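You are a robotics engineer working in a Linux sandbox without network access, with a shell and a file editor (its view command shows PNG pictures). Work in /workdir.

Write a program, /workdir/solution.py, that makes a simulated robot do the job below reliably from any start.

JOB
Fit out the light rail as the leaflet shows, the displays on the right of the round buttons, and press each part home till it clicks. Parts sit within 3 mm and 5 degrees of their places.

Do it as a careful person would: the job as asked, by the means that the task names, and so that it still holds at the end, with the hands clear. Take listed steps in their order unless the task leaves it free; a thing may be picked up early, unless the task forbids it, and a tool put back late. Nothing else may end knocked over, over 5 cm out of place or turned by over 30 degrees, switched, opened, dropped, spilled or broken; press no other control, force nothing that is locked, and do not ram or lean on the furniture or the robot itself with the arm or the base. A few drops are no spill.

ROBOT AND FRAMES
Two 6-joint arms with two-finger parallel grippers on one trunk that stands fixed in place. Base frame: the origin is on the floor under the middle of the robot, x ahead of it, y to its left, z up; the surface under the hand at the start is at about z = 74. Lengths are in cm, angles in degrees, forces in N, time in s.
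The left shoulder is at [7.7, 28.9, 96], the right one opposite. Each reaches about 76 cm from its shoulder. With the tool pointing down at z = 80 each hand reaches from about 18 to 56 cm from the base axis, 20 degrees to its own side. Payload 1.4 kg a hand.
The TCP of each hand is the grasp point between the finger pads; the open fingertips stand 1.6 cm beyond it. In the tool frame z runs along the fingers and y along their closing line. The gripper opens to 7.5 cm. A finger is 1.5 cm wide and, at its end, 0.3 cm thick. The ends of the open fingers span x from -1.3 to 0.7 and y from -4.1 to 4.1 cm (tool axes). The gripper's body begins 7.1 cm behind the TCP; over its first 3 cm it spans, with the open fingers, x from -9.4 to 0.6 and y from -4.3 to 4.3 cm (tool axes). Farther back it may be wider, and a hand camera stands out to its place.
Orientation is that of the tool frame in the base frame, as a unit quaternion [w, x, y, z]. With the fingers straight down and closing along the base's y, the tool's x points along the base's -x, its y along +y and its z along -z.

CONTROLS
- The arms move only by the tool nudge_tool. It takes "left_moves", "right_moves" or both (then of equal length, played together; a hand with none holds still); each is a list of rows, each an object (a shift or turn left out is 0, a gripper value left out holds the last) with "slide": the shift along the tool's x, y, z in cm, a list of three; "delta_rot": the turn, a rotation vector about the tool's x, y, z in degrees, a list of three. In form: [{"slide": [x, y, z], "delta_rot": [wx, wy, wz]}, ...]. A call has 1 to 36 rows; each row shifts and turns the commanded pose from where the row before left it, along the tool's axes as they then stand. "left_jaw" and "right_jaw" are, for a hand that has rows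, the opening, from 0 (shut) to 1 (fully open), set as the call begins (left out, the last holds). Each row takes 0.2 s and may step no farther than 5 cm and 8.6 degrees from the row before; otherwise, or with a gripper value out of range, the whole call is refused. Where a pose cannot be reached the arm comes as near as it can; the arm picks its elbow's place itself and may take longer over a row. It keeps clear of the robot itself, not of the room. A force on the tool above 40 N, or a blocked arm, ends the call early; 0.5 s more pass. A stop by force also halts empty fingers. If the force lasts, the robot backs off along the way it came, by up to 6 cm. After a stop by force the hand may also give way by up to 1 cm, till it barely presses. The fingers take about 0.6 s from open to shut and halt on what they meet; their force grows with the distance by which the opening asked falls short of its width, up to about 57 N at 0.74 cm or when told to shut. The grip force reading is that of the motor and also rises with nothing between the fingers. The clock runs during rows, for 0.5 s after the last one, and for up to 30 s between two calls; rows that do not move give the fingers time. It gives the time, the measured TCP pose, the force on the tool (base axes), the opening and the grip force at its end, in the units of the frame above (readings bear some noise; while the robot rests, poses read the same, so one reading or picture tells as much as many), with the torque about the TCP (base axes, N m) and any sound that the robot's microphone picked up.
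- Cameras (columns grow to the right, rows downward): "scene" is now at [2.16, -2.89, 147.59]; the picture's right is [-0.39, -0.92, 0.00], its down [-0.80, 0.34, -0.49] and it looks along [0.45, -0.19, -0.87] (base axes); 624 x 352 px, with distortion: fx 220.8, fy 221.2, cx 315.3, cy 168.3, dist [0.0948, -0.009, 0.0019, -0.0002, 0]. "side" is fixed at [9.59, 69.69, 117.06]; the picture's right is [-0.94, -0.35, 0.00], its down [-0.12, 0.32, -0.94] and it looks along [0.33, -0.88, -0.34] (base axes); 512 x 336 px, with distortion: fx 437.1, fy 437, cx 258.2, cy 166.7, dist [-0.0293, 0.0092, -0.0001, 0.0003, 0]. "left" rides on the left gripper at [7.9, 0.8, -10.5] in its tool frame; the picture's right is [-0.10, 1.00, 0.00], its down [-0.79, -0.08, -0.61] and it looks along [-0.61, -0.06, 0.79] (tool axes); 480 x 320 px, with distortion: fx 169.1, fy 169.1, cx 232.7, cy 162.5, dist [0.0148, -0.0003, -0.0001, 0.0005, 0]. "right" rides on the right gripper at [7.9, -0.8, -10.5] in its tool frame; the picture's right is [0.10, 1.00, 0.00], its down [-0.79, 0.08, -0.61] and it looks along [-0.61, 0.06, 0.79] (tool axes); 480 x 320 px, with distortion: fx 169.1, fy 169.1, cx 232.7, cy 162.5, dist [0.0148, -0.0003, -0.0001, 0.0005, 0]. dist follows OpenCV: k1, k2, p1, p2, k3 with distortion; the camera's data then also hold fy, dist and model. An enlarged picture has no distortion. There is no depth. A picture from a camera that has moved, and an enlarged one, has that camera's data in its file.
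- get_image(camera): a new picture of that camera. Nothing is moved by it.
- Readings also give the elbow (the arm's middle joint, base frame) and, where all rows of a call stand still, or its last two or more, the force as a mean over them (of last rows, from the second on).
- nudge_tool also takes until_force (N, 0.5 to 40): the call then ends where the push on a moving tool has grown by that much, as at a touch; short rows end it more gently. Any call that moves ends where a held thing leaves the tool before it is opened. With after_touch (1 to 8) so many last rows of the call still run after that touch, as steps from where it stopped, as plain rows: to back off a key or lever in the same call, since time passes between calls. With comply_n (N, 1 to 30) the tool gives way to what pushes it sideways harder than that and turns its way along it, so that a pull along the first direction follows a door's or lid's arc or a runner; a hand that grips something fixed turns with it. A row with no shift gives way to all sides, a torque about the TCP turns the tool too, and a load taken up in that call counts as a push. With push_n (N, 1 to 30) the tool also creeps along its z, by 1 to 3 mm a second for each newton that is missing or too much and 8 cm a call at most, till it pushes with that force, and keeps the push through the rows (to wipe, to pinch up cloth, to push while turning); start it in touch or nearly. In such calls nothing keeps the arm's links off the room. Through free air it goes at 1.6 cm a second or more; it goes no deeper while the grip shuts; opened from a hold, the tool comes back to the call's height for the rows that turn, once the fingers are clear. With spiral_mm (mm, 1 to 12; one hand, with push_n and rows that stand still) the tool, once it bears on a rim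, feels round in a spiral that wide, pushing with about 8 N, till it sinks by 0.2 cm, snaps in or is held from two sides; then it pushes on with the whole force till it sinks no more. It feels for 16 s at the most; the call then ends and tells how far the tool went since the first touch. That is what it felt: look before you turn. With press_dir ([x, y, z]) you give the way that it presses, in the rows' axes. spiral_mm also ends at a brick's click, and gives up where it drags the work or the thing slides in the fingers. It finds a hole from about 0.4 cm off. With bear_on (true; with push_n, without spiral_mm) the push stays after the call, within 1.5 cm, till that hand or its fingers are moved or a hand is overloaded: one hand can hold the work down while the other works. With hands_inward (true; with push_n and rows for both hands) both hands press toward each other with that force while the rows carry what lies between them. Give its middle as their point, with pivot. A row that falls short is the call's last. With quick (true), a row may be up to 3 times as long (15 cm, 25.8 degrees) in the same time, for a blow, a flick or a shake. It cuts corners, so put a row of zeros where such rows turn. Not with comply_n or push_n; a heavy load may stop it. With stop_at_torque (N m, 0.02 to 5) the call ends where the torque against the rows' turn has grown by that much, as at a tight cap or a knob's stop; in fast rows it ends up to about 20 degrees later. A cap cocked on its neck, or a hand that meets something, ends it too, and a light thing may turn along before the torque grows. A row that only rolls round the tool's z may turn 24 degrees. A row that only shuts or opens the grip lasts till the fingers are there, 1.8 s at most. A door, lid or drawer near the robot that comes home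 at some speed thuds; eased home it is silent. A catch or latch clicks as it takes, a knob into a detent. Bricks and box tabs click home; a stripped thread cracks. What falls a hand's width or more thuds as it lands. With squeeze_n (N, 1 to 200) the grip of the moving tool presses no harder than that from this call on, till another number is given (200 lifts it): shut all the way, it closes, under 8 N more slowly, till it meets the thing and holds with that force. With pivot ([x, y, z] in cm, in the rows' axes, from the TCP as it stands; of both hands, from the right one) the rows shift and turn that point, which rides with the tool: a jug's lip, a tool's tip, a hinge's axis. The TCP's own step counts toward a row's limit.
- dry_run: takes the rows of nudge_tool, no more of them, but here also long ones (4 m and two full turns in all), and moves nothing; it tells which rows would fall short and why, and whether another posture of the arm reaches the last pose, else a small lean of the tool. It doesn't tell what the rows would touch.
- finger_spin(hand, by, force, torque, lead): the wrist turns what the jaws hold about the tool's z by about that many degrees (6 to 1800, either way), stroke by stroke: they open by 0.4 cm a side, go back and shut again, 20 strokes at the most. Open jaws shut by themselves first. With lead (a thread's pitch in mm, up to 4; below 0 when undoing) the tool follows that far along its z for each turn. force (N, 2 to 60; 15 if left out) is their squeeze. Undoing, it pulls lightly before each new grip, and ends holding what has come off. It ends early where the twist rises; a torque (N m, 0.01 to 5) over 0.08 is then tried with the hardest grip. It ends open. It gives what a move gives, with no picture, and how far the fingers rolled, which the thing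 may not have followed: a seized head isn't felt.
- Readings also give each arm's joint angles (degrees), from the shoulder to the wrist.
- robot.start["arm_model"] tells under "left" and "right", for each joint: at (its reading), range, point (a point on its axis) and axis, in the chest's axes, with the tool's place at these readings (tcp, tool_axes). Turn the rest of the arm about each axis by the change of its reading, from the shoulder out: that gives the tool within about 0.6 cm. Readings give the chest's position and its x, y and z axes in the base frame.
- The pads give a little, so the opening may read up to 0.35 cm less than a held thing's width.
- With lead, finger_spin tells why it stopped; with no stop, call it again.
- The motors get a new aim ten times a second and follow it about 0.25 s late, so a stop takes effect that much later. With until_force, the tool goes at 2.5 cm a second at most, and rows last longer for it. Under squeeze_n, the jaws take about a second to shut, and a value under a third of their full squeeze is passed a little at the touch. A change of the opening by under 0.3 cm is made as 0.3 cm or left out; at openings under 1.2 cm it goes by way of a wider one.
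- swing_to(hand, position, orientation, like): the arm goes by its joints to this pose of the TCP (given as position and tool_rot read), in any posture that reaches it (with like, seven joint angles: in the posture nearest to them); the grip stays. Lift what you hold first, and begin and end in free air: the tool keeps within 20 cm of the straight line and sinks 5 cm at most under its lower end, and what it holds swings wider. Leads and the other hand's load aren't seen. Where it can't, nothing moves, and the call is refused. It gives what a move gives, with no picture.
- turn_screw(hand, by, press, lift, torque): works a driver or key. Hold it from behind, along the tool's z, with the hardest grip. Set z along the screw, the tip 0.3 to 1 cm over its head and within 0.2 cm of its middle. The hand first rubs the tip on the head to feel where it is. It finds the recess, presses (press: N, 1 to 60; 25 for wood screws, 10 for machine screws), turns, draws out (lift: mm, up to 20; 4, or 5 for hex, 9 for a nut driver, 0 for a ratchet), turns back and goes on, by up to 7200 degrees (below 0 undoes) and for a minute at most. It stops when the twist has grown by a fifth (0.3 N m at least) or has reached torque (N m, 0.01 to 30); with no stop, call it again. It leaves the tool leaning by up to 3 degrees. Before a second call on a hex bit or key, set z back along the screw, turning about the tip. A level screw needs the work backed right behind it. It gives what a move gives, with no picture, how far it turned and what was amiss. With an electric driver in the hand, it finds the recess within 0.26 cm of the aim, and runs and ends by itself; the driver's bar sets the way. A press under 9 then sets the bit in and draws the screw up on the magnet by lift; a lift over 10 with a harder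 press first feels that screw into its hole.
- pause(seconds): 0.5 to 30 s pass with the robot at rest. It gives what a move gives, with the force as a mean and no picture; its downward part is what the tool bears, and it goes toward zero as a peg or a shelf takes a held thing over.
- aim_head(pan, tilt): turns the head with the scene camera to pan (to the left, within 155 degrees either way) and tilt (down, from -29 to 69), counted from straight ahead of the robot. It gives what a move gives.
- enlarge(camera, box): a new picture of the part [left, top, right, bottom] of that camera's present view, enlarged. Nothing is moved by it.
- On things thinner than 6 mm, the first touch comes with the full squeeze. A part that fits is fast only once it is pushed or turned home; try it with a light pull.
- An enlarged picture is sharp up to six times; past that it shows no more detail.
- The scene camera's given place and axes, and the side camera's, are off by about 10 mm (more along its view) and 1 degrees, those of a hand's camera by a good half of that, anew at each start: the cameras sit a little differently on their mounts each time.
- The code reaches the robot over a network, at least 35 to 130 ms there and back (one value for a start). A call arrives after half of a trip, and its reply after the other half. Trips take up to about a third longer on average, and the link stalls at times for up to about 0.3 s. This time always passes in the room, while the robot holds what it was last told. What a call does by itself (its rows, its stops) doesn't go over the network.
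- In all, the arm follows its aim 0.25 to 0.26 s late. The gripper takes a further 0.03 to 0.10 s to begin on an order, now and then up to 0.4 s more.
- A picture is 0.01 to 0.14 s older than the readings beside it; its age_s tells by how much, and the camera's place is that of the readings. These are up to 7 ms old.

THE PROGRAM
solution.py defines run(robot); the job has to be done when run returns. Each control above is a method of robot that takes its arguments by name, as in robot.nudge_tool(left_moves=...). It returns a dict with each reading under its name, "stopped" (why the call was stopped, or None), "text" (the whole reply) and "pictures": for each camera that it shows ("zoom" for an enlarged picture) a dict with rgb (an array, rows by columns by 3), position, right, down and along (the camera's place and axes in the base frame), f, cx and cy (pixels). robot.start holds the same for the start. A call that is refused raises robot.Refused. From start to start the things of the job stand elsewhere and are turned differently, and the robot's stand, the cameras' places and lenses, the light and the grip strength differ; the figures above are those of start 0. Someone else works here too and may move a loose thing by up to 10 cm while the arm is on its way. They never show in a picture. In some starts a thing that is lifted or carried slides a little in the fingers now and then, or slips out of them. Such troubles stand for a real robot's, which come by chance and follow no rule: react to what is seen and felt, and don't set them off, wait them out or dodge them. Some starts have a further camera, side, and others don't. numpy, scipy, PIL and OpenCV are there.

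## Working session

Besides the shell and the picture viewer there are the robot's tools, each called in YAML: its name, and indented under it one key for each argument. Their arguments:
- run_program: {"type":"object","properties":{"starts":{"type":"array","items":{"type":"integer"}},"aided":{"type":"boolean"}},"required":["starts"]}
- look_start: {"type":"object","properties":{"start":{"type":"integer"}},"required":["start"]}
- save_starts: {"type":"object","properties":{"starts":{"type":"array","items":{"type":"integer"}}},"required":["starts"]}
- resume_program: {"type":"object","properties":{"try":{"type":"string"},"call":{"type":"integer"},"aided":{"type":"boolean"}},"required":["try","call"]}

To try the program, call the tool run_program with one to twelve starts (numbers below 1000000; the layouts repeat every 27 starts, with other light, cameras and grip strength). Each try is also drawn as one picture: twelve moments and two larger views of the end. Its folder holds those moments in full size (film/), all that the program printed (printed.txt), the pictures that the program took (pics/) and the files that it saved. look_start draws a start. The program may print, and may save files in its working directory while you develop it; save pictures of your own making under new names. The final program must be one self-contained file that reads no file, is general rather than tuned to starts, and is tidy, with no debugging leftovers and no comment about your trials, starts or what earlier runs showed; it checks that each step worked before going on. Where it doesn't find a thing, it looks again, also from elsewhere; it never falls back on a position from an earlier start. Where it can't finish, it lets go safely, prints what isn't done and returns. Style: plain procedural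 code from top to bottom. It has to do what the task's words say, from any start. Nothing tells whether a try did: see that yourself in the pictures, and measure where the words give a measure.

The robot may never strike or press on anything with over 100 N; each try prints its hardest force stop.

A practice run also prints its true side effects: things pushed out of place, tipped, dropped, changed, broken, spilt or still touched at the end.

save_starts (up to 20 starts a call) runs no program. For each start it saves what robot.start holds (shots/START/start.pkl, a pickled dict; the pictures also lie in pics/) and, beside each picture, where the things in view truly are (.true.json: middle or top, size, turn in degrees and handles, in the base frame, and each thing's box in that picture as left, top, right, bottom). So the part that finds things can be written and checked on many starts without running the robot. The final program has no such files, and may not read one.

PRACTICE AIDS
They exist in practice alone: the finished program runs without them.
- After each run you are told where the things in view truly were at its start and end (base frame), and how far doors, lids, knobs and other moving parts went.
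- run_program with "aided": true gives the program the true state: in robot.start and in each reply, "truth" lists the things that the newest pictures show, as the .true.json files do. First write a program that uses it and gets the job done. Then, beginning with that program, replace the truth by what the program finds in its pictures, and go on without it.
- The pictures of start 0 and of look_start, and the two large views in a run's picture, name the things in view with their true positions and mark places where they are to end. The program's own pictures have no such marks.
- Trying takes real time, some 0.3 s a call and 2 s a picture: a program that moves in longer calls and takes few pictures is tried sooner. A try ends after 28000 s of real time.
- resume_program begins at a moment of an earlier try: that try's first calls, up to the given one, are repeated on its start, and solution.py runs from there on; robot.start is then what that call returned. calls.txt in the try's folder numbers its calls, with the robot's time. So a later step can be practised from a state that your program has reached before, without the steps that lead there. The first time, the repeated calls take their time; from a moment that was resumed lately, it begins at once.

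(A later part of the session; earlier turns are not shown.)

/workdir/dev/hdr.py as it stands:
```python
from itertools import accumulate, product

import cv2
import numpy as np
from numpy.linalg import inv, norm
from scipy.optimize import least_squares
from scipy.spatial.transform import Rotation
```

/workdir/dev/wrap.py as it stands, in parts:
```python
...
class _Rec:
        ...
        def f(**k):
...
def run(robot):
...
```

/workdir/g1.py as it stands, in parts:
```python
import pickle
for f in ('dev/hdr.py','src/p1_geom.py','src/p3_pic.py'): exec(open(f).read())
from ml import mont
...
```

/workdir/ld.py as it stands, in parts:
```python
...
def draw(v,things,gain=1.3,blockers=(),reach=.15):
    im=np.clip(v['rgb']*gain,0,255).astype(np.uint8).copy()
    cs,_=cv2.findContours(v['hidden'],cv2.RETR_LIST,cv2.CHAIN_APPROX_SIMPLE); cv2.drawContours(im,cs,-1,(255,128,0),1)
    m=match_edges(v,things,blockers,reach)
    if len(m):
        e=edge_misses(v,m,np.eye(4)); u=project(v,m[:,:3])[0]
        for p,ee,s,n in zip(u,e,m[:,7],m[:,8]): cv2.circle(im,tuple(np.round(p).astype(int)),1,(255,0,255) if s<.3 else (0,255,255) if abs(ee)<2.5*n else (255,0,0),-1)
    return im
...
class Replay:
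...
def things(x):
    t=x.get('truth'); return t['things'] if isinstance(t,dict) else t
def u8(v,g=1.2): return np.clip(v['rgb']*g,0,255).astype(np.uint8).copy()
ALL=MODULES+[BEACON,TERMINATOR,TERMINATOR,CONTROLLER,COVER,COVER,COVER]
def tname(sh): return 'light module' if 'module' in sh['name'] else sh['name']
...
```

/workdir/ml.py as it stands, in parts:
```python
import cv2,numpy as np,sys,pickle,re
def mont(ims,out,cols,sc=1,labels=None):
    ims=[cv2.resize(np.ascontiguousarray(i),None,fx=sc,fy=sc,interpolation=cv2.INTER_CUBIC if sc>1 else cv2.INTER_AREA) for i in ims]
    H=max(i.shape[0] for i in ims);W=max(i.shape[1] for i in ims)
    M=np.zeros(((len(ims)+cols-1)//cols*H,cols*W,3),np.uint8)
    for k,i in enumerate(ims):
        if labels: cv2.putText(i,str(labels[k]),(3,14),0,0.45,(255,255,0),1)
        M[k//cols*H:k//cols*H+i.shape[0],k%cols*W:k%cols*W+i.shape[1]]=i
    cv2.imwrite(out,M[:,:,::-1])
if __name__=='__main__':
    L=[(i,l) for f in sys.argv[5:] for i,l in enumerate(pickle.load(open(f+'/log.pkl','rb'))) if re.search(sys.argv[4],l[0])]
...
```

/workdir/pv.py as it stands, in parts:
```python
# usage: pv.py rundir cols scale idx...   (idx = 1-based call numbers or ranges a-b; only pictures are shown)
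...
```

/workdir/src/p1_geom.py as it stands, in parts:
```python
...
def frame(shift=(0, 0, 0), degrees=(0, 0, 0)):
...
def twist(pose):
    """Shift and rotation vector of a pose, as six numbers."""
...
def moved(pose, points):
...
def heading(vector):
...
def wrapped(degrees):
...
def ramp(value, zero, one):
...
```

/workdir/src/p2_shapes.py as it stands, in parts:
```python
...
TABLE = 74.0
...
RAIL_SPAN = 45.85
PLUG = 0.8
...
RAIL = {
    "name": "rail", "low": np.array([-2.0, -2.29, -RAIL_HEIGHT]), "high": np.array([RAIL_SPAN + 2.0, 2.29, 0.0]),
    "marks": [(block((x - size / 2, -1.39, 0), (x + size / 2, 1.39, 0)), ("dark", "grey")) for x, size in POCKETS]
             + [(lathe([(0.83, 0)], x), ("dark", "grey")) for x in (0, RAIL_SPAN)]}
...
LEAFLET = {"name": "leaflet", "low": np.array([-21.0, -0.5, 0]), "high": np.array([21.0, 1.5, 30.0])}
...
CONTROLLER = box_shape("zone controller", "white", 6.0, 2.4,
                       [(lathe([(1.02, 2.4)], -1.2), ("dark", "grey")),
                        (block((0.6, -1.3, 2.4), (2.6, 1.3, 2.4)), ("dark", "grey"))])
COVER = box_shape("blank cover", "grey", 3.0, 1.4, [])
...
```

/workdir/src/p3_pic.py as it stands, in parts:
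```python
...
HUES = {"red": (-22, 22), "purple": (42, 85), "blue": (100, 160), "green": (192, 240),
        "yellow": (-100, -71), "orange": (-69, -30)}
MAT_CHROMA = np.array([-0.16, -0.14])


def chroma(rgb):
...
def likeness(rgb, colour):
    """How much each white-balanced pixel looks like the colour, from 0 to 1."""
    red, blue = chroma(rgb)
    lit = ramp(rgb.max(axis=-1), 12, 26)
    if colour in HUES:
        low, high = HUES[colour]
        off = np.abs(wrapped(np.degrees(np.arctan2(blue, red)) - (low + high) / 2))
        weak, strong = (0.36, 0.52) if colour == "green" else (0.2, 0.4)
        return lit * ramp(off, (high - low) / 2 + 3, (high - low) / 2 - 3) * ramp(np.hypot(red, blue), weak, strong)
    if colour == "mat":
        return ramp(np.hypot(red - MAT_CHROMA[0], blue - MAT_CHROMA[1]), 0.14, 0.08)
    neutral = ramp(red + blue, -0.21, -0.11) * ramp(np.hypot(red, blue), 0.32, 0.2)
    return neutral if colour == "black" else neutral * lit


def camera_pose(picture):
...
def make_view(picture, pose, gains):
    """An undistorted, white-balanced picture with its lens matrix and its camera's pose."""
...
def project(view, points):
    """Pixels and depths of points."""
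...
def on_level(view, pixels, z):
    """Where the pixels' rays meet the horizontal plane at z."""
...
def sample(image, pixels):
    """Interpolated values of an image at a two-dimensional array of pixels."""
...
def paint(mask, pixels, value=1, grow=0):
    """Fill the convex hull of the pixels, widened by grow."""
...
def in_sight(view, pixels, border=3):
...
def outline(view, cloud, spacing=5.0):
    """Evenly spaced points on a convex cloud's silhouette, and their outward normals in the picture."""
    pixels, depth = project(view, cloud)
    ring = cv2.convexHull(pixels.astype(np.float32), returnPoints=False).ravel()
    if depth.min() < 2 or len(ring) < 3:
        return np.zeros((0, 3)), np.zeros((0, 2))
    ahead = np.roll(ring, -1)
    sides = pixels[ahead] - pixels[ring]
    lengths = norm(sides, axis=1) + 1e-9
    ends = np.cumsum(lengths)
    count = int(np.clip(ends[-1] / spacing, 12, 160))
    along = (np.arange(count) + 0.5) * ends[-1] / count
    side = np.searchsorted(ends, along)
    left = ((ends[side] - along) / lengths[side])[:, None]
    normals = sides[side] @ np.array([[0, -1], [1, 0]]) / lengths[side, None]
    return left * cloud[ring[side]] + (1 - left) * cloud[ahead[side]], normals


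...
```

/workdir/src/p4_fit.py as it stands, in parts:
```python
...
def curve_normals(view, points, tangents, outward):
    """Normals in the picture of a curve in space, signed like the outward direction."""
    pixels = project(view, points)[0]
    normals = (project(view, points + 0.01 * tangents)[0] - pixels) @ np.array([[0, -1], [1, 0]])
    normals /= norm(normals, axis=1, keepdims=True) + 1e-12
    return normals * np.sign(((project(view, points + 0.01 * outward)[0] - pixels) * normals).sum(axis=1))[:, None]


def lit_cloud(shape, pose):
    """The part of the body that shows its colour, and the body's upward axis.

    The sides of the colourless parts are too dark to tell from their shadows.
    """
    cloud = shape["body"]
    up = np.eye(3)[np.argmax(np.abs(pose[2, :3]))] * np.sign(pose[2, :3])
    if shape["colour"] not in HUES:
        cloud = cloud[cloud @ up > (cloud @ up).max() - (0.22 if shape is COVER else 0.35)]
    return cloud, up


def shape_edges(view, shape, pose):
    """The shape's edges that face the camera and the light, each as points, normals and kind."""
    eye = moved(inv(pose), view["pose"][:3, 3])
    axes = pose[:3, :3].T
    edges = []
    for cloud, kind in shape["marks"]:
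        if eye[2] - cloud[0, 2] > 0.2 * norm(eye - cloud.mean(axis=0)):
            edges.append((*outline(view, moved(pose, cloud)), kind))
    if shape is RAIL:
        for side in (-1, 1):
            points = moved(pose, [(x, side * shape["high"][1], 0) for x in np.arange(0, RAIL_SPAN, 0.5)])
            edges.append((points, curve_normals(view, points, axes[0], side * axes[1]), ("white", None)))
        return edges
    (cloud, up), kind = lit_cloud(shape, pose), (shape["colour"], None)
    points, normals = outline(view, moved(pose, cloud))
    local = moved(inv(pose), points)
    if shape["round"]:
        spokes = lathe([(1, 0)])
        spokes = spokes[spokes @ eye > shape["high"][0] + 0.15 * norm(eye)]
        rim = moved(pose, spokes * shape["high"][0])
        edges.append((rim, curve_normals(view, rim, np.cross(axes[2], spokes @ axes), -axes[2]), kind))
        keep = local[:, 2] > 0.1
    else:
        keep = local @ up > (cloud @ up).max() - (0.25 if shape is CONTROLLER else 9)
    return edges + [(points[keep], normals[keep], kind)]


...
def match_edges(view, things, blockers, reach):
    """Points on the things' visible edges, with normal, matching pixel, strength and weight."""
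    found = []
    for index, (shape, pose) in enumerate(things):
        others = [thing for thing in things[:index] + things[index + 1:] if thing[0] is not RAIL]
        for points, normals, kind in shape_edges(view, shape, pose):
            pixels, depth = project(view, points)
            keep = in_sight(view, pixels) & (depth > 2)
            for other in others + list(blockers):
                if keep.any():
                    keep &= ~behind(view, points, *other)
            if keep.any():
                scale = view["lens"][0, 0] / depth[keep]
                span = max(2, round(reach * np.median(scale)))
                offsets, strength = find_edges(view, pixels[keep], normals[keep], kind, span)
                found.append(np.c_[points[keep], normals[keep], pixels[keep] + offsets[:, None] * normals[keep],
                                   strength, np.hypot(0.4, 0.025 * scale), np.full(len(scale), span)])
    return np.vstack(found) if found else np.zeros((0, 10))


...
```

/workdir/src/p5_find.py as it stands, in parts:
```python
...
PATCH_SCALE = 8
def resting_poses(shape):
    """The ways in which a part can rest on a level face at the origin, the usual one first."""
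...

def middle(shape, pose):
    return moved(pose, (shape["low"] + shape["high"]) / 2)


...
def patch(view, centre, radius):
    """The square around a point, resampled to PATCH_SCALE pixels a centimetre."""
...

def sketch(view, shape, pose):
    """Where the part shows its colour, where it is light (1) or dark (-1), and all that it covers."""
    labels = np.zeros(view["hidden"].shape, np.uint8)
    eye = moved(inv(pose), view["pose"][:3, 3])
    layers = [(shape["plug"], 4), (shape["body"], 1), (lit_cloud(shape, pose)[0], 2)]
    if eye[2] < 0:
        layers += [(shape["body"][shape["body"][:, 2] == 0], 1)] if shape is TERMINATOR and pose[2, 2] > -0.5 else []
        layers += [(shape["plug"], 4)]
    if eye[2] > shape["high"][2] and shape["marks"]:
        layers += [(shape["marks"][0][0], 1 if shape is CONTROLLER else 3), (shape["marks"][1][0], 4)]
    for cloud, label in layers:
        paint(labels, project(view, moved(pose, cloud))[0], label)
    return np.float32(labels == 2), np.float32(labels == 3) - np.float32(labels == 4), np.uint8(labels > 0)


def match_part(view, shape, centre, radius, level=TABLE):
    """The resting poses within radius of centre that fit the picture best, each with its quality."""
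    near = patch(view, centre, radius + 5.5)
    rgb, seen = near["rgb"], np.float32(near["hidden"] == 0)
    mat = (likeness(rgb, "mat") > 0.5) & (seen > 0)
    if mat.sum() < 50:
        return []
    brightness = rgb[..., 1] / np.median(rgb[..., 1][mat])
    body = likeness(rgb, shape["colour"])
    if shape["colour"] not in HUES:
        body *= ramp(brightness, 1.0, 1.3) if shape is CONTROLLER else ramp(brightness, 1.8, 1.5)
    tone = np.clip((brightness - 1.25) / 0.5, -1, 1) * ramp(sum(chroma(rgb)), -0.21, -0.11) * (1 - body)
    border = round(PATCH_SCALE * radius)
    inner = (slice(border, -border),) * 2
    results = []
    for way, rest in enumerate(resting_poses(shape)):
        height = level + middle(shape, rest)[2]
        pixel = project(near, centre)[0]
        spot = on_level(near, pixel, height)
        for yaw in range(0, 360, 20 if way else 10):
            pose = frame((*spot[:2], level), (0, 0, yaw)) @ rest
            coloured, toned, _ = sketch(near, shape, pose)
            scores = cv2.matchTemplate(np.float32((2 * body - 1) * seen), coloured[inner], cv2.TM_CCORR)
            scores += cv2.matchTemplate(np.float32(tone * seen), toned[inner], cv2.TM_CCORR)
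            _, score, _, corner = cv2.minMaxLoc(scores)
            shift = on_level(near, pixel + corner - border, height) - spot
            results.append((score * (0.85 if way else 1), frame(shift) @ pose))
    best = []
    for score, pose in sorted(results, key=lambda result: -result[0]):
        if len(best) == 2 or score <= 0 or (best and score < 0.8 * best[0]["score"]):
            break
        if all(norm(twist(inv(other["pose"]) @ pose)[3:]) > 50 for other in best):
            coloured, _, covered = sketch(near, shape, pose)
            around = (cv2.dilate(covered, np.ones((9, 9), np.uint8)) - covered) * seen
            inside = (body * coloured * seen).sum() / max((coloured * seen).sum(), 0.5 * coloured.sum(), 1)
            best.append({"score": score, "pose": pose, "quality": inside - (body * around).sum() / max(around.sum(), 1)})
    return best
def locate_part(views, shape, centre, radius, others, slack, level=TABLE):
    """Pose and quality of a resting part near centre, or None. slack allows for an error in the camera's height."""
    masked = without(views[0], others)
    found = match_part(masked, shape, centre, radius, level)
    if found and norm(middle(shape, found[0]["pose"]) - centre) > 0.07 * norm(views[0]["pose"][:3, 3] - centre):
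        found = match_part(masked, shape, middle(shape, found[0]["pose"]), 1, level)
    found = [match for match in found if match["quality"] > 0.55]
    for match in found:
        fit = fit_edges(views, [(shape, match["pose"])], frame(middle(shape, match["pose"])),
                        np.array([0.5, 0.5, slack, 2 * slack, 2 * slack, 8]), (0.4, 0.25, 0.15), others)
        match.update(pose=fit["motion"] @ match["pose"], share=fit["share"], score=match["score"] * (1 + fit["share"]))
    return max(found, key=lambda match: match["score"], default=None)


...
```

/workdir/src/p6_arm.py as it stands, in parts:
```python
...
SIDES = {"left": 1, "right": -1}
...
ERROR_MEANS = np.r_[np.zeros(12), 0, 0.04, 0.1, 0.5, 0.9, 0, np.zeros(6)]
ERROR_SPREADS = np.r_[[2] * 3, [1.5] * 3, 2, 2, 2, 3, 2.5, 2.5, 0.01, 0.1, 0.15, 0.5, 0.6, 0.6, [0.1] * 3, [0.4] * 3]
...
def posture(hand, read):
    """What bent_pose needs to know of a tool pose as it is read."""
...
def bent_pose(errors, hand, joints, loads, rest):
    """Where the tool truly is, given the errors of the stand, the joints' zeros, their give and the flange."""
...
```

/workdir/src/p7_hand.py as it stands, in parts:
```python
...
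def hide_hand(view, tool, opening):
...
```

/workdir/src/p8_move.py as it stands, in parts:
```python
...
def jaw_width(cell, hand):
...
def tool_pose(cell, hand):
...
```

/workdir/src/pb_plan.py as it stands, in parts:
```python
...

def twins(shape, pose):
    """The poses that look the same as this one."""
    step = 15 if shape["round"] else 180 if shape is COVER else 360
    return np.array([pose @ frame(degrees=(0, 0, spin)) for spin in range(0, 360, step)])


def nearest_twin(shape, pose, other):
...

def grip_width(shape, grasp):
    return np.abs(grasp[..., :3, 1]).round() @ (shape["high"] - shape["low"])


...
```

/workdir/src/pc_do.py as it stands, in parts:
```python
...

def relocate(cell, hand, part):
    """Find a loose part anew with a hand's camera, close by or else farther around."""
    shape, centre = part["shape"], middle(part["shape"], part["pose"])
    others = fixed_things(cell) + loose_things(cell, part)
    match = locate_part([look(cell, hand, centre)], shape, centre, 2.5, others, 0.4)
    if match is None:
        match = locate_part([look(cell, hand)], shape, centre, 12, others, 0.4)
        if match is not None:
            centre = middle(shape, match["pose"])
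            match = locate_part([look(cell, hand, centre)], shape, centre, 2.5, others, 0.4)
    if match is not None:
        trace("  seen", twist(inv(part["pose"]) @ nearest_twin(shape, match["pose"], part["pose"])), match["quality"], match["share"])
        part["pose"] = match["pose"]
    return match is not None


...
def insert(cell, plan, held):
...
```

View /workdir/v/a.png

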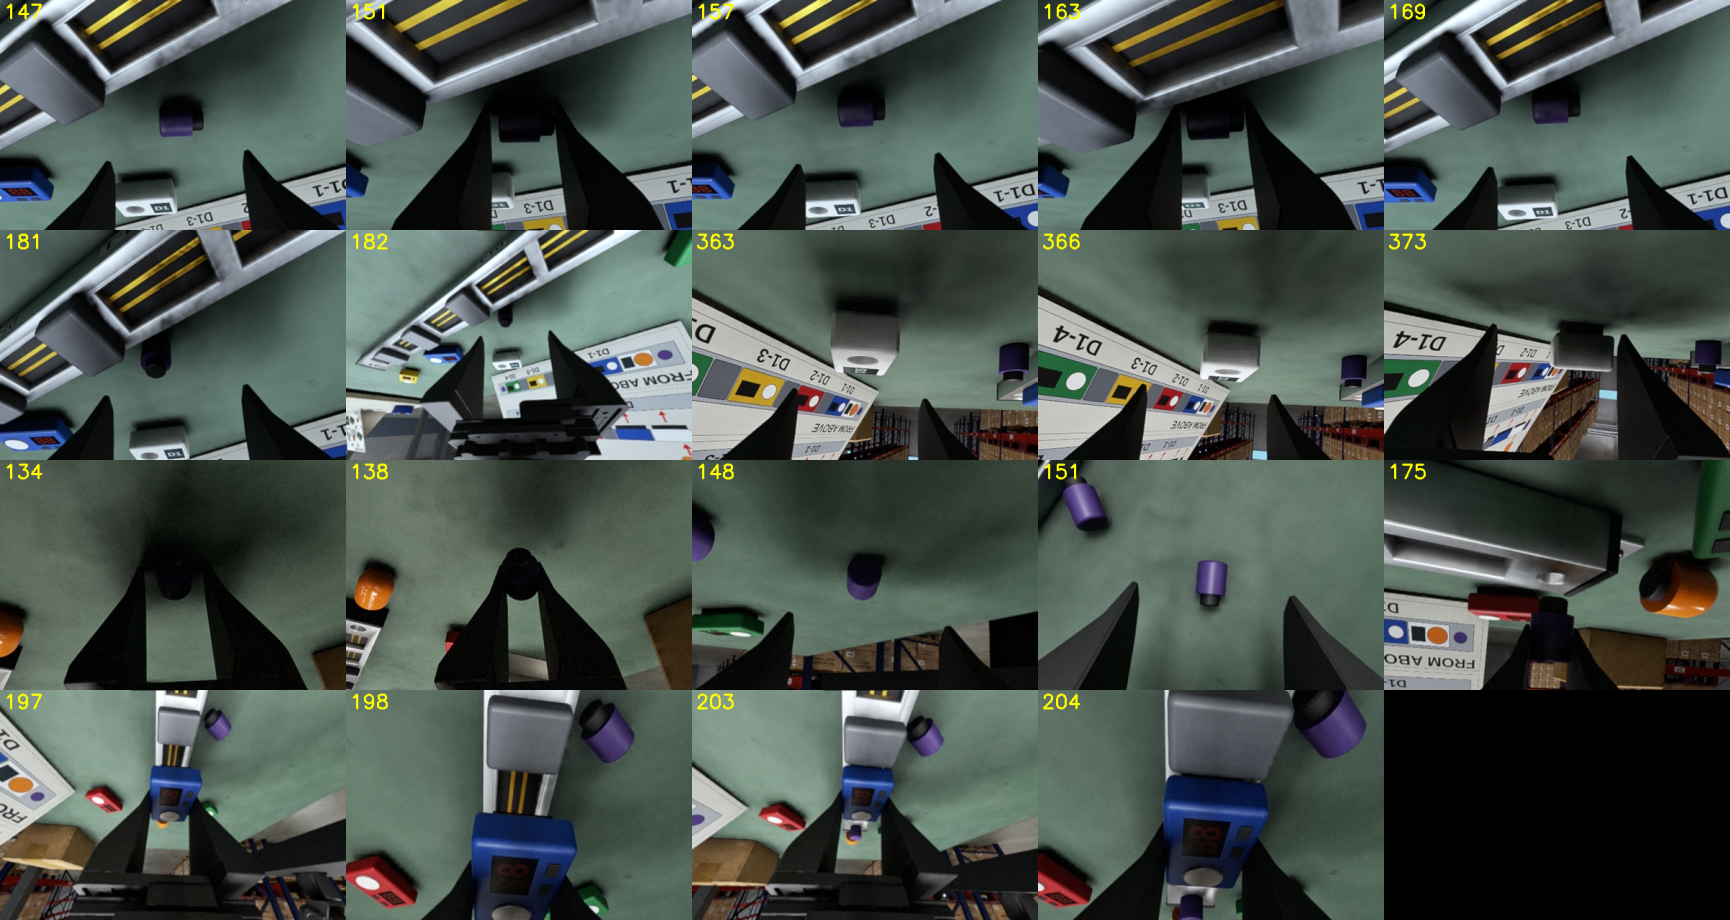

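```bash
cd /workdir; cat > h7.py <<'EOF'
from ld import *
for st in (1,4,7,23):
  D=pickle.load(open(f'dev/arm{st}.pkl','rb'))
  for h in SIDES:
    R=[r for r in D[h] if r[5]>.8]; Q=[posture(h,r[0]) for r in R]
    S=[np.linalg.cholesky(inv(inv(r[2]+1e-6*np.eye(6))+np.diag([.05]*3+[.15]*3)**2)).T for r in R]
    for mode in (1.5,.05):
        sg=ERROR_SPREADS.copy(); sg[3:5]=mode
        def err(x): return [twist(inv(r[1])@bent_pose(ERROR_MEANS+x*sg,*q)) for r,q in zip(R,Q)]
        def res(x): return np.concatenate([x]+[s@e for s,e in zip(S,err(x))])
        s=least_squares(res,np.zeros(24),max_nfev=4); x=ERROR_MEANS+s.x*sg
        sd=np.sqrt(np.diag(inv(s.jac.T@s.jac)))*sg
        print(st,h,len(R),mode,round(2*s.cost,1),'B',x[:6].round(1),sd[2:5].round(2),'off',x[6:12].round(1),'sag',x[13:18].round(2))
EOF
OMP_NUM_THREADS=1 python h7.py
cat > t5.py <<'EOF'
from ld import *
L=pickle.load(open(f'runs/005_start0/log.pkl','rb')); w=L[0][2]; v=make_view(w,camera_pose(w),np.ones(3,np.float32))
for z in (86,88,89.3): print(z,on_level(v,np.array([(250,562),(932,495)])/2,z))
EOF
python t5.py
```

```text
1 left 40 1.5 243.3 B [ 0.3 -0.4  0.2 -0.3 -0.3  0.2] [0.25 0.07 0.21] off [ 0.3  2.2 -0.3 -2.4  0.5  0.2] sag [-0.06  0.06  0.5   1.91 -0.  ]
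1 left 40 0.05 259.0 B [ 0.3 -0.3 -0.1 -0.1  0.   0.2] [0.16 0.04 0.05] off [ 0.3  1.6 -0.  -2.3  0.4  0.2] sag [-0.04  0.03  0.51  1.81  0.  ]
1 right 40 1.5 318.8 B [ 1.7  0.4 -0.9 -0.8  0.2  0.9] [0.37 0.15 0.24] off [ 0.9  0.9 -0.4  1.6 -3.3  2.2] sag [ 0.02 -0.05  0.51  0.71 -0.01]
1 right 40 0.05 364.0 B [ 1.8  0.6 -0.  -0.2 -0.1  0.9] [0.23 0.04 0.05] off [ 1.   2.2 -1.6  1.3 -3.6  2.2] sag [-0.    0.17  0.42  1.02 -0.01]
4 left 33 1.5 1627.0 B [ 0.7 -1.   1.5 -0.3 -0.3 -0.1] [0.43 0.22 0.25] off [-0.6  1.1 -2.4  6.7  1.2 -2.6] sag [ 0.1  -0.02  1.41  0.87 -0.02]
4 left 33 0.05 1629.3 B [ 0.6 -1.   1.1 -0.   0.  -0.1] [0.3  0.05 0.05] off [-0.6  0.5 -2.2  6.8  1.2 -2.6] sag [ 0.11 -0.05  1.44  0.67 -0.02]
4 right 40 1.5 201.4 B [-1.9 -0.9  2.   0.  -0.6 -0.2] [0.22 0.07 0.22] off [ 0.   0.3 -0.6 -1.4 -0.7 -1.1] sag [ 0.04  0.08  0.58  1.31 -0.  ]
4 right 40 0.05 210.2 B [-2.  -1.   1.7  0.  -0.  -0.2] [0.18 0.04 0.05] off [ 0.  -0.6 -0.1 -1.5 -0.7 -1.1] sag [0.07 0.06 0.59 1.23 0.  ]
7 left 38 1.5 342.8 B [ 2.   0.1  0.3  0.1 -1.3 -0.4] [0.34 0.15 0.24] off [ 0.4  0.  -0.6  2.4 -1.8  0.9] sag [ 0.04  0.19 -0.08  0.99 -0.  ]
7 left 38 0.05 418.6 B [ 1.8  0.  -0.4  0.2 -0.1 -0.3] [0.24 0.04 0.05] off [ 0.4 -2.1 -0.4  2.3 -1.4  0.7] sag [ 0.12  0.23 -0.09  0.8  -0.  ]
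7 right 40 1.5 274.4 B [ 1.5 -0.2  0.2 -0.5 -1.1  0.1] [0.27 0.08 0.22] off [-0.7 -0.4  0.4  1.8  1.6  0.8] sag [ 0.05 -0.02  0.4   1.08 -0.  ]
7 right 40 0.05 377.2 B [ 1.4 -0.2 -0.4 -0.3 -0.1  0.1] [0.18 0.04 0.05] off [-0.6 -2.1  1.5  1.9  1.2  0.8] sag [ 0.09 -0.16  0.48  1.03 -0.  ]
23 left 25 1.5 183.9 B [-0.   0.5 -1.5  0.7  0.3 -0.1] [0.56 0.27 0.29] off [ 0.2  0.1 -0.6  0.8  1.1  0.8] sag [ 0.02  0.17  0.31  1.33 -0.  ]
23 left 25 0.05 191.4 B [ 0.1  0.3 -0.7  0.  -0.  -0.1] [0.41 0.05 0.05] off [ 0.1  0.9 -0.7  0.6  1.3  0.9] sag [ 0.02  0.2   0.3   1.6  -0.  ]
23 right 40 1.5 186.7 B [ 1.3  0.7 -1.2  0.1 -1.   0.2] [0.24 0.05 0.21] off [ 0.2  0.5 -0.2  2.6 -0.   1.1] sag [ 0.04  0.09  0.46  1.02 -0.  ]
23 right 40 0.05 212.6 B [ 1.3  0.7 -2.   0.1 -0.1  0.2] [0.18 0.04 0.05] off [ 0.2 -1.4  0.6  2.6  0.   1.1] sag [ 0.09  0.06  0.4   0.82 -0.  ]
86 [[ 16.086  46.507  86.   ]
 [ 16.578 -43.573  86.   ]]
88 [[ 15.68   44.992  88.   ]
 [ 16.156 -42.197  88.   ]]
89.3 [[ 15.415  44.007  89.3  ]
 [ 15.882 -41.302  89.3  ]]
```

View /workdir/start0/pics/000_side.png

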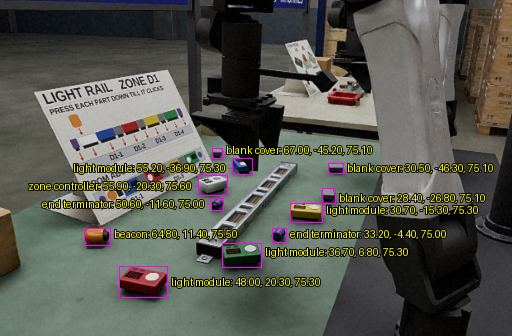

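```bash
cd /workdir; python pv.py 4 0.92 008_start5 58 61 67 84 87 93 113 119 333 339 359 365
```

```text
(no output)
```

View /workdir/v/a.png

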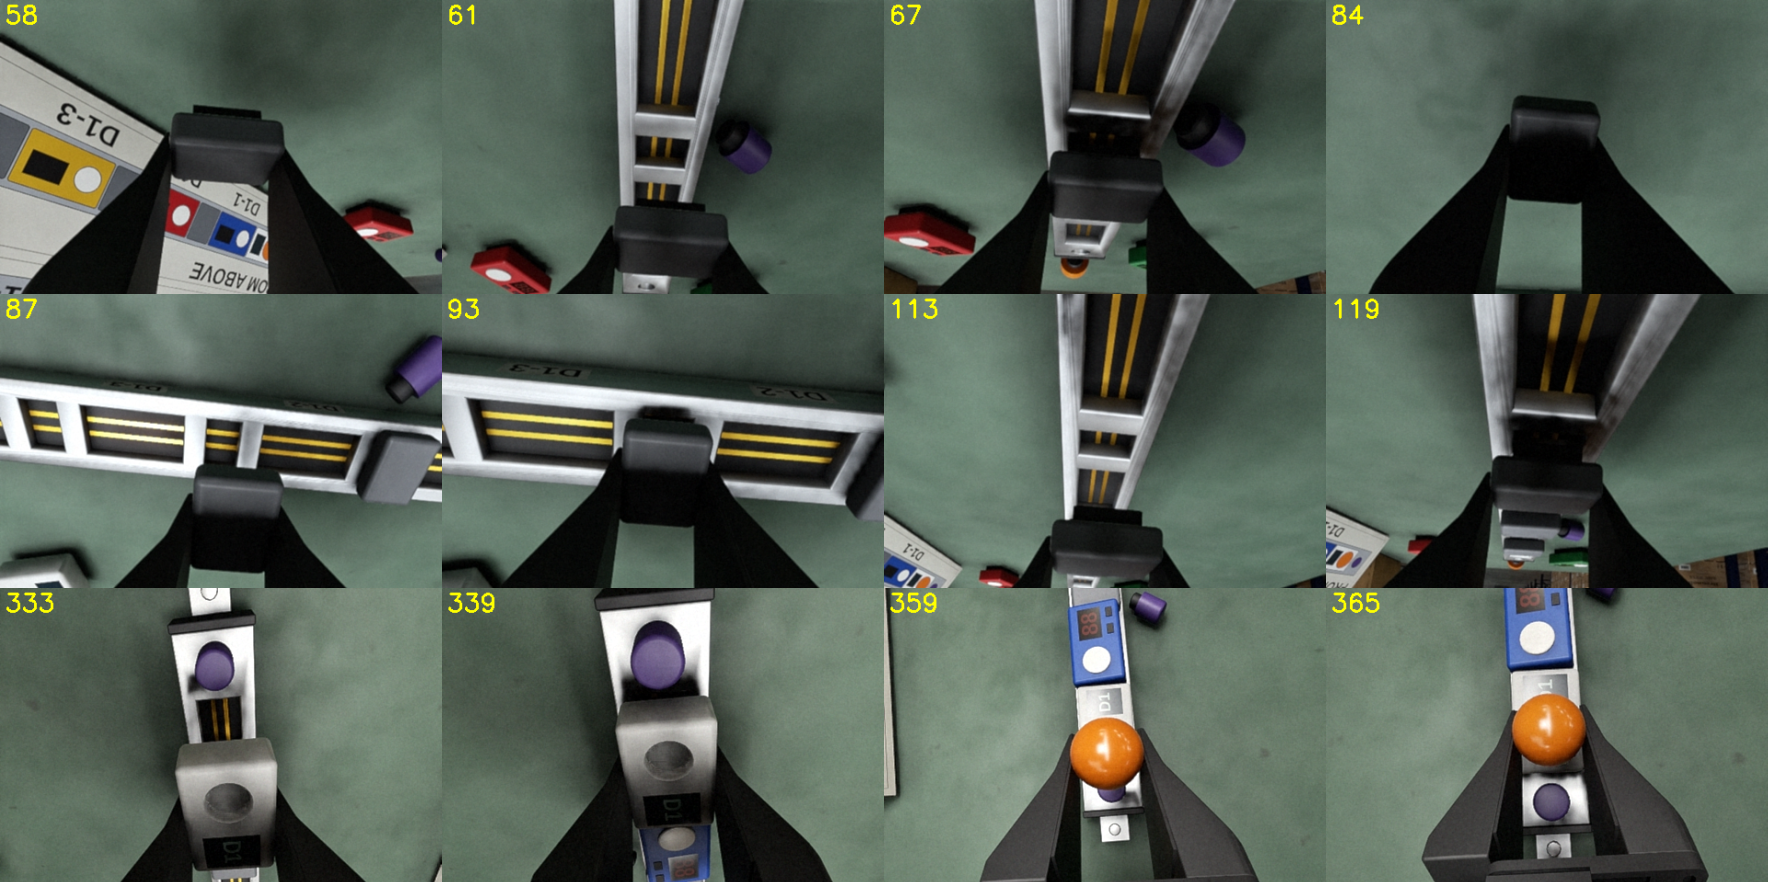

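```bash
cd /workdir; cat > rp.py <<'EOF'
import re
def sub(p,a,b):
    p='/workdir/'+p; s=open(p).read(); assert s.count(a)==1,(p,a,s.count(a)); open(p,'w').write(s.replace(a,b))
def fn(p,name,new):
    """replace a whole top-level function"""
    p='/workdir/'+p; s=open(p).read(); i=s.index('def '+name+'('); m=re.search(r'\n\n\n',s[i:]); j=i+m.end() if m else len(s)
    open(p,'w').write(s[:i]+(new.strip('\n')+'\n\n\n' if new.strip() else '')+s[j:])
EOF
cat > snap0.py <<'EOF'
# replay run 008 with the code that made it, to get snapshots of every look
from ld import *
import ld,inspect
for st in (5,9):
    S=[]; r=Replay(f'runs/008_start{st}'); ld.trace=lambda *a:None; ld.extra=ld.tilts=lambda c:''
    if st==5: old=ld.look
    def lk(cell,hand,*a,**k):
        v=old(cell,hand,*a,**k); f=sys._getframe(1); lo=f.f_locals
        part=lo.get('part') or lo['plan']['part']
        S.append(dict(i=r.i,hand=hand,pose=v['pose'],tool=tool_pose(cell,hand),jaw=jaw_width(cell,hand),gains=cell[hand]['gains'],rail=cell['rail'],leaflet=cell['leaflet'][1],
          fitted=[(s['name'],p) for s,p in cell['fitted']],loose=[(q['shape']['name'],q['pose']) for q in cell['loose'] if q is not part],by=f.f_code.co_name,
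          name=part['shape']['name'],part=part['pose'],**{n:lo.get(n) for n in('held','seat','seen')})); return v
    ld.look=lk; run(r); pickle.dump(S,open(f'runs/008_start{st}/snap.pkl','wb')); print(len(S))
EOF
OMP_NUM_THREADS=1 python snap0.py
cat >> dev/wrap.py <<'EOF'
    _pk.dump(_SNAP, open("snap.pkl", "wb"))


_SNAP = []
_look = look


def look(cell, hand, *a, **k):
    v = _look(cell, hand, *a, **k); f = _sys._getframe(1); lo = {}
    g = f
    while g is not None and g.f_code.co_name != "run":
        lo = {**g.f_locals, **lo}; g = g.f_back
    part = lo.get("part") or lo.get("plan", {}).get("part")
    if part:
        _SNAP.append(dict(i=len(_LOG), hand=hand, pose=v["pose"], tool=tool_pose(cell, hand), jaw=jaw_width(cell, hand), gains=cell[hand]["gains"],
                      rail=cell["rail"], leaflet=cell["leaflet"][1], fitted=[(s["name"], p) for s, p in cell["fitted"]],
                      loose=[(q["shape"]["name"], q["pose"]) for q in cell["loose"] if q is not part], by=f.f_code.co_name, by2=f.f_back.f_code.co_name,
                      name=part["shape"]["name"], part=part["pose"], **{n: lo.get(n) for n in ("held", "seat", "seen")}))
    return v
EOF
cat >> ld.py <<'EOF'
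BY={s['name']:s for s in ALL}
def snaps(d):
    L=pickle.load(open(d+'/log.pkl','rb'))[1]; S=pickle.load(open(d+'/snap.pkl','rb'))
    # rigid motion true base -> my world, from the first snapshot's loose parts
    T=things(next(e[2] for e in L if e[0]=='get_image')); A=[];B=[]
    for n,p in S[0]['loose']:
        sh=BY[n]; c=centre_of(sh,p); t=min([t for t in T if t['name']==tname(sh)],key=lambda t:norm(c-t['centre']))
        if not sh['round'] and norm(c-t['centre'])<4: A.append(t['centre'][:2]); B.append(c[:2])
    A=np.array(A)@[1,1j];B=np.array(B)@[1,1j]; a=np.angle(((B-B.mean())*np.conj(A-A.mean())).sum()); t=B.mean()-A.mean()*np.exp(1j*a)
    W=frame((t.real,t.imag,0),(0,0,np.degrees(a)))
    for s in S:
        x=L[s['i']-1][2]; s['picture']=list(x['pictures'].values())[0]; s['truth']=things(x) or []; s['W']=W; s['wide']='dist' in s['picture']
        s['shape']=BY[s['name']]; s['fixed']=[(RAIL,s['rail'])]+[(BY[n],p) for n,p in s['fitted']]
        s['others']=s['fixed']+[(LEAFLET,s['leaflet'])]+[(BY[n],p) for n,p in s['loose']]; s['d']=d.split('/')[-1]
    return S,L
def centre_of(sh,p): return moved(p,(sh['low']+sh['high']-[0,0,PLUG])/2)
def sview(s):
    v=make_view(s['picture'],s['pose'],s['gains']); hide_hand(v,s['tool'],s['jaw']); return v
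def true_of(s,c):
    T=[t for t in s['truth'] if t['name']==tname(s['shape'])]
    return min(T,key=lambda t:norm(moved(s['W'],t['centre'])-c)) if T else None
def dirs(a): return sorted(sum([glob.glob('runs/'+x) for x in a],[]))
def crop(im,v,c,h=110):
    u=np.round(project(v,c)[0]).astype(int); im=cv2.copyMakeBorder(im,h,h,h,h,0); u=np.clip(u,0,[479,319]); return im[u[1]:u[1]+2*h,u[0]:u[0]+2*h].copy()
EOF
python - <<'EOF'
from rp import *
fn('src/p3_pic.py','find_edges','''
def darkness(rgb):
    return ramp(rgb.max(axis=-1), 36, 20)


def find_edges(view, pixels, normals, kind, reach):
    """Offset along each normal of the likeliest edge of this kind, and its strength from 0 to 1.

    A kind is the colour inside and the colour outside the edge; None stands for any other.
    Only sharp steps count, so that shading and soft shadows are passed over.
    """
    offsets = np.arange(-reach - 6, reach + 7)
    lines = pixels[:, None] + offsets[None, :, None] * normals[:, None]
    across = (normals @ QUARTER_TURN)[:, None]
    rgb = sum(sample(view["rgb"], lines + k * across) for k in (-2, -1, 0, 1, 2)) / 5
    inner, outer = (rgb[:, 2:-8] + rgb[:, 3:-7]) / 2, (rgb[:, 7:-3] + rgb[:, 8:-2]) / 2
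    slope = rgb[:, 2:] - rgb[:, :-2]
    level = slope.mean(axis=2)
    size = np.hypot(level, 2.5 * norm(slope - level[..., None], axis=2))
    step = np.maximum(size[:, 4:-4] - 0.8 * np.minimum(size[:, :-8], size[:, 8:]), 0)
    contrast = outer[..., 1] / (inner[..., 1] + 2)
    if kind[0] == "dark":
        score = np.maximum(level[:, 4:-4], 0) * likeness(outer, "grey") * ramp(outer[..., 2] / (inner[..., 2] + 4), 1.1, 1.6)
    elif kind[0] is None:
        score = step * np.maximum(likeness(outer, kind[1]) - likeness(inner, kind[1]), 0)
    else:
        inside, outside = np.maximum(likeness(inner, kind[0]), darkness(inner)), likeness(outer, kind[0])
        if kind[0] not in HUES:
            outside = 0.8 * outside * ramp(contrast, 2.0, 1.2)
        score = step * inside * (1 - np.maximum(outside, 0.6 * darkness(outer) * (contrast < 1)))
    offsets = offsets[5:-5]
    best = np.argmax((score * np.exp(-0.5 * (offsets / reach) ** 2))[:, 1:-1], axis=1) + 1
    before, peak, after = (size[np.arange(len(best)), best + 4 + k] for k in (-1, 0, 1))
    shift = np.clip(0.5 * (before - after) / np.minimum(before - 2 * peak + after, -1e-6), -1, 1)
    return offsets[best] + shift, ramp(score[np.arange(len(best)), best], 2, 9)
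''')
sub('src/p3_pic.py','''MAT_CHROMA = np.array([-0.16, -0.14])
''','''MAT_CHROMA = np.array([-0.16, -0.14])
QUARTER_TURN = np.array([[0, -1], [1, 0]])
''')
sub('src/p3_pic.py','sides[side] @ np.array([[0, -1], [1, 0]])','sides[side] @ QUARTER_TURN')
sub('src/p3_pic.py','''    return neutral if colour == "black" else neutral * lit''','''    return neutral * (ramp(rgb.max(axis=-1), 75, 45) if colour == "black" else lit)''')
sub('src/p4_fit.py','@ np.array([[0, -1], [1, 0]])','@ QUARTER_TURN')
fn('src/p4_fit.py','shape_edges','''
def shape_edges(view, shape, pose):
    """The shape's edges that face the camera, each as points, normals and kind."""
    eye = moved(inv(pose), view["pose"][:3, 3])
    axes = pose[:3, :3].T
    edges = []
    for cloud, kind in shape["marks"]:
        if eye[2] - cloud[0, 2] > 0.2 * norm(eye - cloud.mean(axis=0)):
            edges.append((*outline(view, moved(pose, cloud)), kind))
    if shape is RAIL:
        for side in (-1, 1):
            points = moved(pose, [(x, side * shape["high"][1], 0) for x in np.arange(0, RAIL_SPAN, 0.5)])
            edges.append((points, curve_normals(view, points, axes[0], side * axes[1]), ("white", None)))
        return edges
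    body, plug = moved(pose, shape["body"]), moved(pose, shape["plug"])
    for cloud, other, colour in ((body, plug, shape["colour"]), (plug, body, "black")):
        points, normals = outline(view, cloud)
        covered = np.zeros_like(view["hidden"])
        if colour == "black" or eye[2] < 0:
            paint(covered, project(view, other)[0], grow=3)
        keep = in_sight({"hidden": covered}, project(view, points)[0])
        edges.append((points[keep], normals[keep], (colour, None)))
    return edges
''')
# template matching: dark pixels are no evidence against the body
fn('src/p4_fit.py','lit_cloud','')
fn('src/p5_find.py','sketch','''
def sketch(view, shape, pose):
    """A picture of labels: 1 where the part's body is, 2 its upper face, 3 its button and 4 what is black."""
    labels = np.zeros(view["hidden"].shape, np.uint8)
    eye = moved(inv(pose), view["pose"][:3, 3])
    heights = shape["body"] @ pose[2, :3]
    layers = [(shape["body"], 1), (shape["body"][heights > heights.max() - 0.3], 2)]
    layers.insert(2 * (eye[2] < 0), (shape["plug"], 4))
    if eye[2] > shape["high"][2] and shape["marks"]:
        layers += [(shape["marks"][0][0], 1 if shape is CONTROLLER else 3), (shape["marks"][1][0], 5)]
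    for cloud, label in layers:
        paint(labels, project(view, moved(pose, cloud))[0], label)
    return labels


def evidence(view, shape):
    """For each label of sketch, how much each pixel speaks for (1) or against (-1) it."""
    rgb, seen = view["rgb"], view["hidden"] == 0
    mat = (likeness(rgb, "mat") > 0.5) & seen
    brightness = rgb[..., 1] / (np.percentile(rgb[..., 1][mat], 60) if mat.any() else 100)
    colour, dark = likeness(rgb, shape["colour"]), darkness(rgb)
    neutral = np.maximum(ramp(sum(chroma(rgb)), -0.21, -0.11), dark)
    if shape["colour"] in HUES:
        neutral = neutral * (1 - colour)
        side = top = np.maximum(colour, 0.55 * dark)
    else:
        side = np.maximum(colour * ramp(brightness, *((0.2, 0.5) if shape is CONTROLLER else (1.8, 1.3))), 0.5 * dark)
        top = colour * (ramp(brightness, 0.8, 1.2) if shape is CONTROLLER else
                        ramp(brightness, 2.0, 1.6) * ramp(brightness, 0.15, 0.55))
    shares = [side, top, neutral * ramp(brightness, 0.7, 1.3), neutral * ramp(brightness, 0.55, 0.2),
              0.3 + 0.7 * neutral * ramp(brightness, 1.4, 0.8)]
    return [np.float32((2 * share - 1) * seen) for share in shares]
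''')
fn('src/p5_find.py','match_part','''
def match_part(view, shape, centre, radius, level=TABLE):
    """The resting poses within radius of centre that fit the picture best, each with its quality."""
    near = patch(view, centre, radius + 5.5)
    maps, pixel, border = evidence(near, shape), project(near, centre)[0], round(PATCH_SCALE * radius)
    results = []
    for way, rest in enumerate(resting_poses(shape)):
        height = level + middle(shape, rest)[2]
        spot = on_level(near, pixel, height)
        for yaw in range(0, 360, 20 if way else 10):
            pose = frame((*spot[:2], level), (0, 0, yaw)) @ rest
            labels = sketch(near, shape, pose)[border:-border, border:-border]
            scores = sum(cv2.matchTemplate(maps[label - 1], np.float32(labels == label), cv2.TM_CCORR)
                         for label in range(1, max(labels.max(), 1) + 1))
            _, score, _, corner = cv2.minMaxLoc(scores)
            shift = on_level(near, pixel + corner - border, height) - spot
            results.append((score * (0.85 if way else 1), frame(shift) @ pose))
    best = []
    for score, pose in sorted(results, key=lambda result: -result[0]):
        if len(best) == 4 or score <= 0 or (best and score < 0.75 * best[0]["score"]):
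            break
        if all(norm(twist(inv(other["pose"]) @ nearest_twin(shape, pose, other["pose"]))[3:]) > 35 for other in best):
            labels = sketch(near, shape, pose)
            around = (cv2.dilate(labels, np.ones((9, 9), np.uint8)) > 0) & (labels == 0)
            seen = max(((labels > 0) & (near["hidden"] == 0)).sum(), (labels > 0).sum() / 2)
            inside = sum(shares[labels == label].sum() for label, shares in enumerate(maps, 1)) / seen
            best.append({"score": score, "pose": pose, "quality": inside - (maps[1][around] > 0.3).mean()})
    return best
''')
sub('src/p5_find.py','''match["quality"] > 0.55]''','''match["quality"] > 0.15]''')
s=open('src/pb_plan.py').read(); i=s.index('def twins'); j=s.index('def grip_width'); blk=s[i:j]; open('src/pb_plan.py','w').write(s[:i]+s[j:])
sub('src/p5_find.py','def middle(',blk+'def middle(')
EOF
cat > t6.py <<'EOF'
from ld import *
ims=[]
for d in dirs(sys.argv[1:]):
    S,L=snaps(d)
    for s in S:
        if s['by']!='relocate' or s['wide']: continue
        sh=s['shape']; v=sview(s); t=true_of(s,middle(sh,s['part']))
        if t is None: continue
        c=moved(s['W'],t['centre']); t0=time.time()
        m=locate_part([v],sh,c,2.5,s['others'],.4); el=np.degrees(np.arcsin((v['pose'][2,3]-c[2])/norm(v['pose'][:3,3]-c)))
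        if m is None: print(s['d'],s['i'],sh['name'],'NONE'); im=crop(u8(v),v,c)
        else:
            T=m['pose']; dy=wrapped(heading(T[:3,2 if sh['round'] else 0])-t['yaw']-heading(s['W'][:,0])); dy=wrapped(2*dy)/2 if sh is COVER else dy
            dt=np.degrees(np.arccos(T[2,2].clip(-1,1)))-t['tilt']; e=centre_of(sh,T)-c
            bad=abs(dy)>4 or abs(dt)>4 or abs(e[2])>.5 or m['quality']<.3 or m['share']<.5
            if not bad: continue
            print(s['d'],s['i'],sh['name'],f"el {el:.0f}",e.round(2),f"dy {dy:.1f} dt {dt:.0f} q {m['quality']:.2f} s {m['share']:.2f} t {time.time()-t0:.1f}")
            im=crop(draw(v,[(sh,T)],1.6),v,c)
        cv2.putText(im,str(s['i']),(3,15),0,.5,(255,255,0),1); ims.append(im)
if ims: mont(ims[:32],'v/a.png',8,1)
EOF
OMP_NUM_THREADS=1 python t6.py '008_*'
```

```text
123
124
008_start5 75 blank cover el 66 [0.06 0.44 0.89] dy 13.4 dt 90 q 0.53 s 0.30 t 0.4
008_start5 101 blank cover el 35 [-1.01 -0.36  0.6 ] dy -81.0 dt 90 q 0.45 s 0.58 t 0.5
008_start5 144 end terminator el 50 [-0.05  0.02 -0.25] dy -88.7 dt 0 q 0.67 s 0.81 t 0.3
008_start5 148 end terminator el 24 [ 0.31 -0.28 -0.14] dy 91.1 dt 0 q 0.49 s 0.96 t 0.3
008_start5 151 end terminator el 83 [ 0.05  0.12 -0.22] dy -88.5 dt 0 q 0.36 s 0.89 t 0.3
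008_start5 154 end terminator el 25 [ 0.42 -0.3  -0.09] dy 91.1 dt 0 q 0.52 s 0.93 t 0.3
008_start5 157 end terminator el 84 [ 0.03  0.13 -0.23] dy -88.6 dt 0 q 0.35 s 0.92 t 0.3
008_start5 160 end terminator el 81 [ 0.15  0.26 -0.39] dy -89.3 dt 0 q 0.42 s 0.95 t 0.3
008_start5 213 red module el 37 [-0.02  0.31  0.61] dy -0.1 dt 1 q 0.49 s 0.75 t 0.5
008_start5 228 red module NONE
008_start5 236 red module NONE
008_start5 240 red module NONE
008_start5 244 red module NONE
008_start9 141 end terminator el 63 [-0.05 -0.34 -0.35] dy 89.0 dt -0 q 0.61 s 0.93 t 0.2
008_start9 147 end terminator el 42 [-0.42  0.2  -0.01] dy 91.1 dt -0 q 0.65 s 0.30 t 0.3
008_start9 157 end terminator el 45 [-0.3   0.55 -0.06] dy 94.8 dt -0 q 0.64 s 0.13 t 0.3
008_start9 169 end terminator el 46 [-0.3   0.76 -0.12] dy 134.6 dt -0 q 0.59 s 0.20 t 0.3
008_start9 181 end terminator el 46 [-0.12  0.14  0.12] dy -101.5 dt -0 q 0.46 s 0.82 t 0.3
008_start9 185 end terminator el 46 [-0.    0.03  0.12] dy 62.6 dt -0 q 0.49 s 0.92 t 0.3
008_start9 189 end terminator el 46 [-0.03  0.13  0.09] dy 46.9 dt -0 q 0.46 s 0.92 t 0.3
008_start9 193 end terminator el 46 [ 0.29 -0.14 -0.33] dy 125.3 dt -90 q 0.33 s 0.70 t 0.3
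008_start9 197 end terminator el 46 [-0.37  0.36  0.23] dy 8.8 dt -0 q 0.50 s 0.52 t 0.3
008_start9 218 blue module NONE
008_start9 248 red module el 86 [-0.33  0.43  0.72] dy 0.3 dt 0 q 0.52 s 0.99 t 0.5
008_start9 262 red module el 61 [-2.57 -2.27 -0.56] dy -178.8 dt -180 q 0.28 s 0.36 t 0.9
008_start9 264 red module el 61 [-2.53 -2.32 -0.48] dy -178.3 dt -180 q 0.28 s 0.37 t 0.9
008_start9 267 red module el 61 [-2.43 -2.39 -0.19] dy -176.2 dt -180 q 0.36 s 0.33 t 0.9
008_start9 279 red module el 80 [-0.78 -0.61 -0.06] dy 179.8 dt -180 q 0.46 s 0.45 t 0.5
008_start9 366 zone controller el 16 [ 0.46  2.03 -0.07] dy -6.1 dt 0 q 0.41 s 0.31 t 0.9
008_start9 369 zone controller el 15 [ 0.32  2.1  -0.09] dy -1.1 dt 0 q 0.38 s 0.35 t 0.9
008_start9 379 zone controller el 15 [0.71 2.27 0.05] dy -7.9 dt 0 q 0.35 s 0.42 t 0.9
008_start9 397 beacon el 87 [ 0.07 -0.21 -0.51] dy -89.7 dt -0 q 0.43 s 0.71 t 0.3
008_start9 401 beacon el 75 [-0.71 -0.6  -0.53] dy 90.6 dt -0 q 0.29 s 0.75 t 0.3
008_start9 405 beacon el 51 [-1.09 -0.39 -0.06] dy 84.8 dt 0 q 0.40 s 0.61 t 0.2
008_start9 409 beacon el 51 [-1.02 -0.43 -0.15] dy 85.5 dt 0 q 0.40 s 0.61 t 0.2
008_start9 413 beacon el 51 [-1.13 -0.35 -0.02] dy 84.1 dt 0 q 0.41 s 0.58 t 0.2
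```

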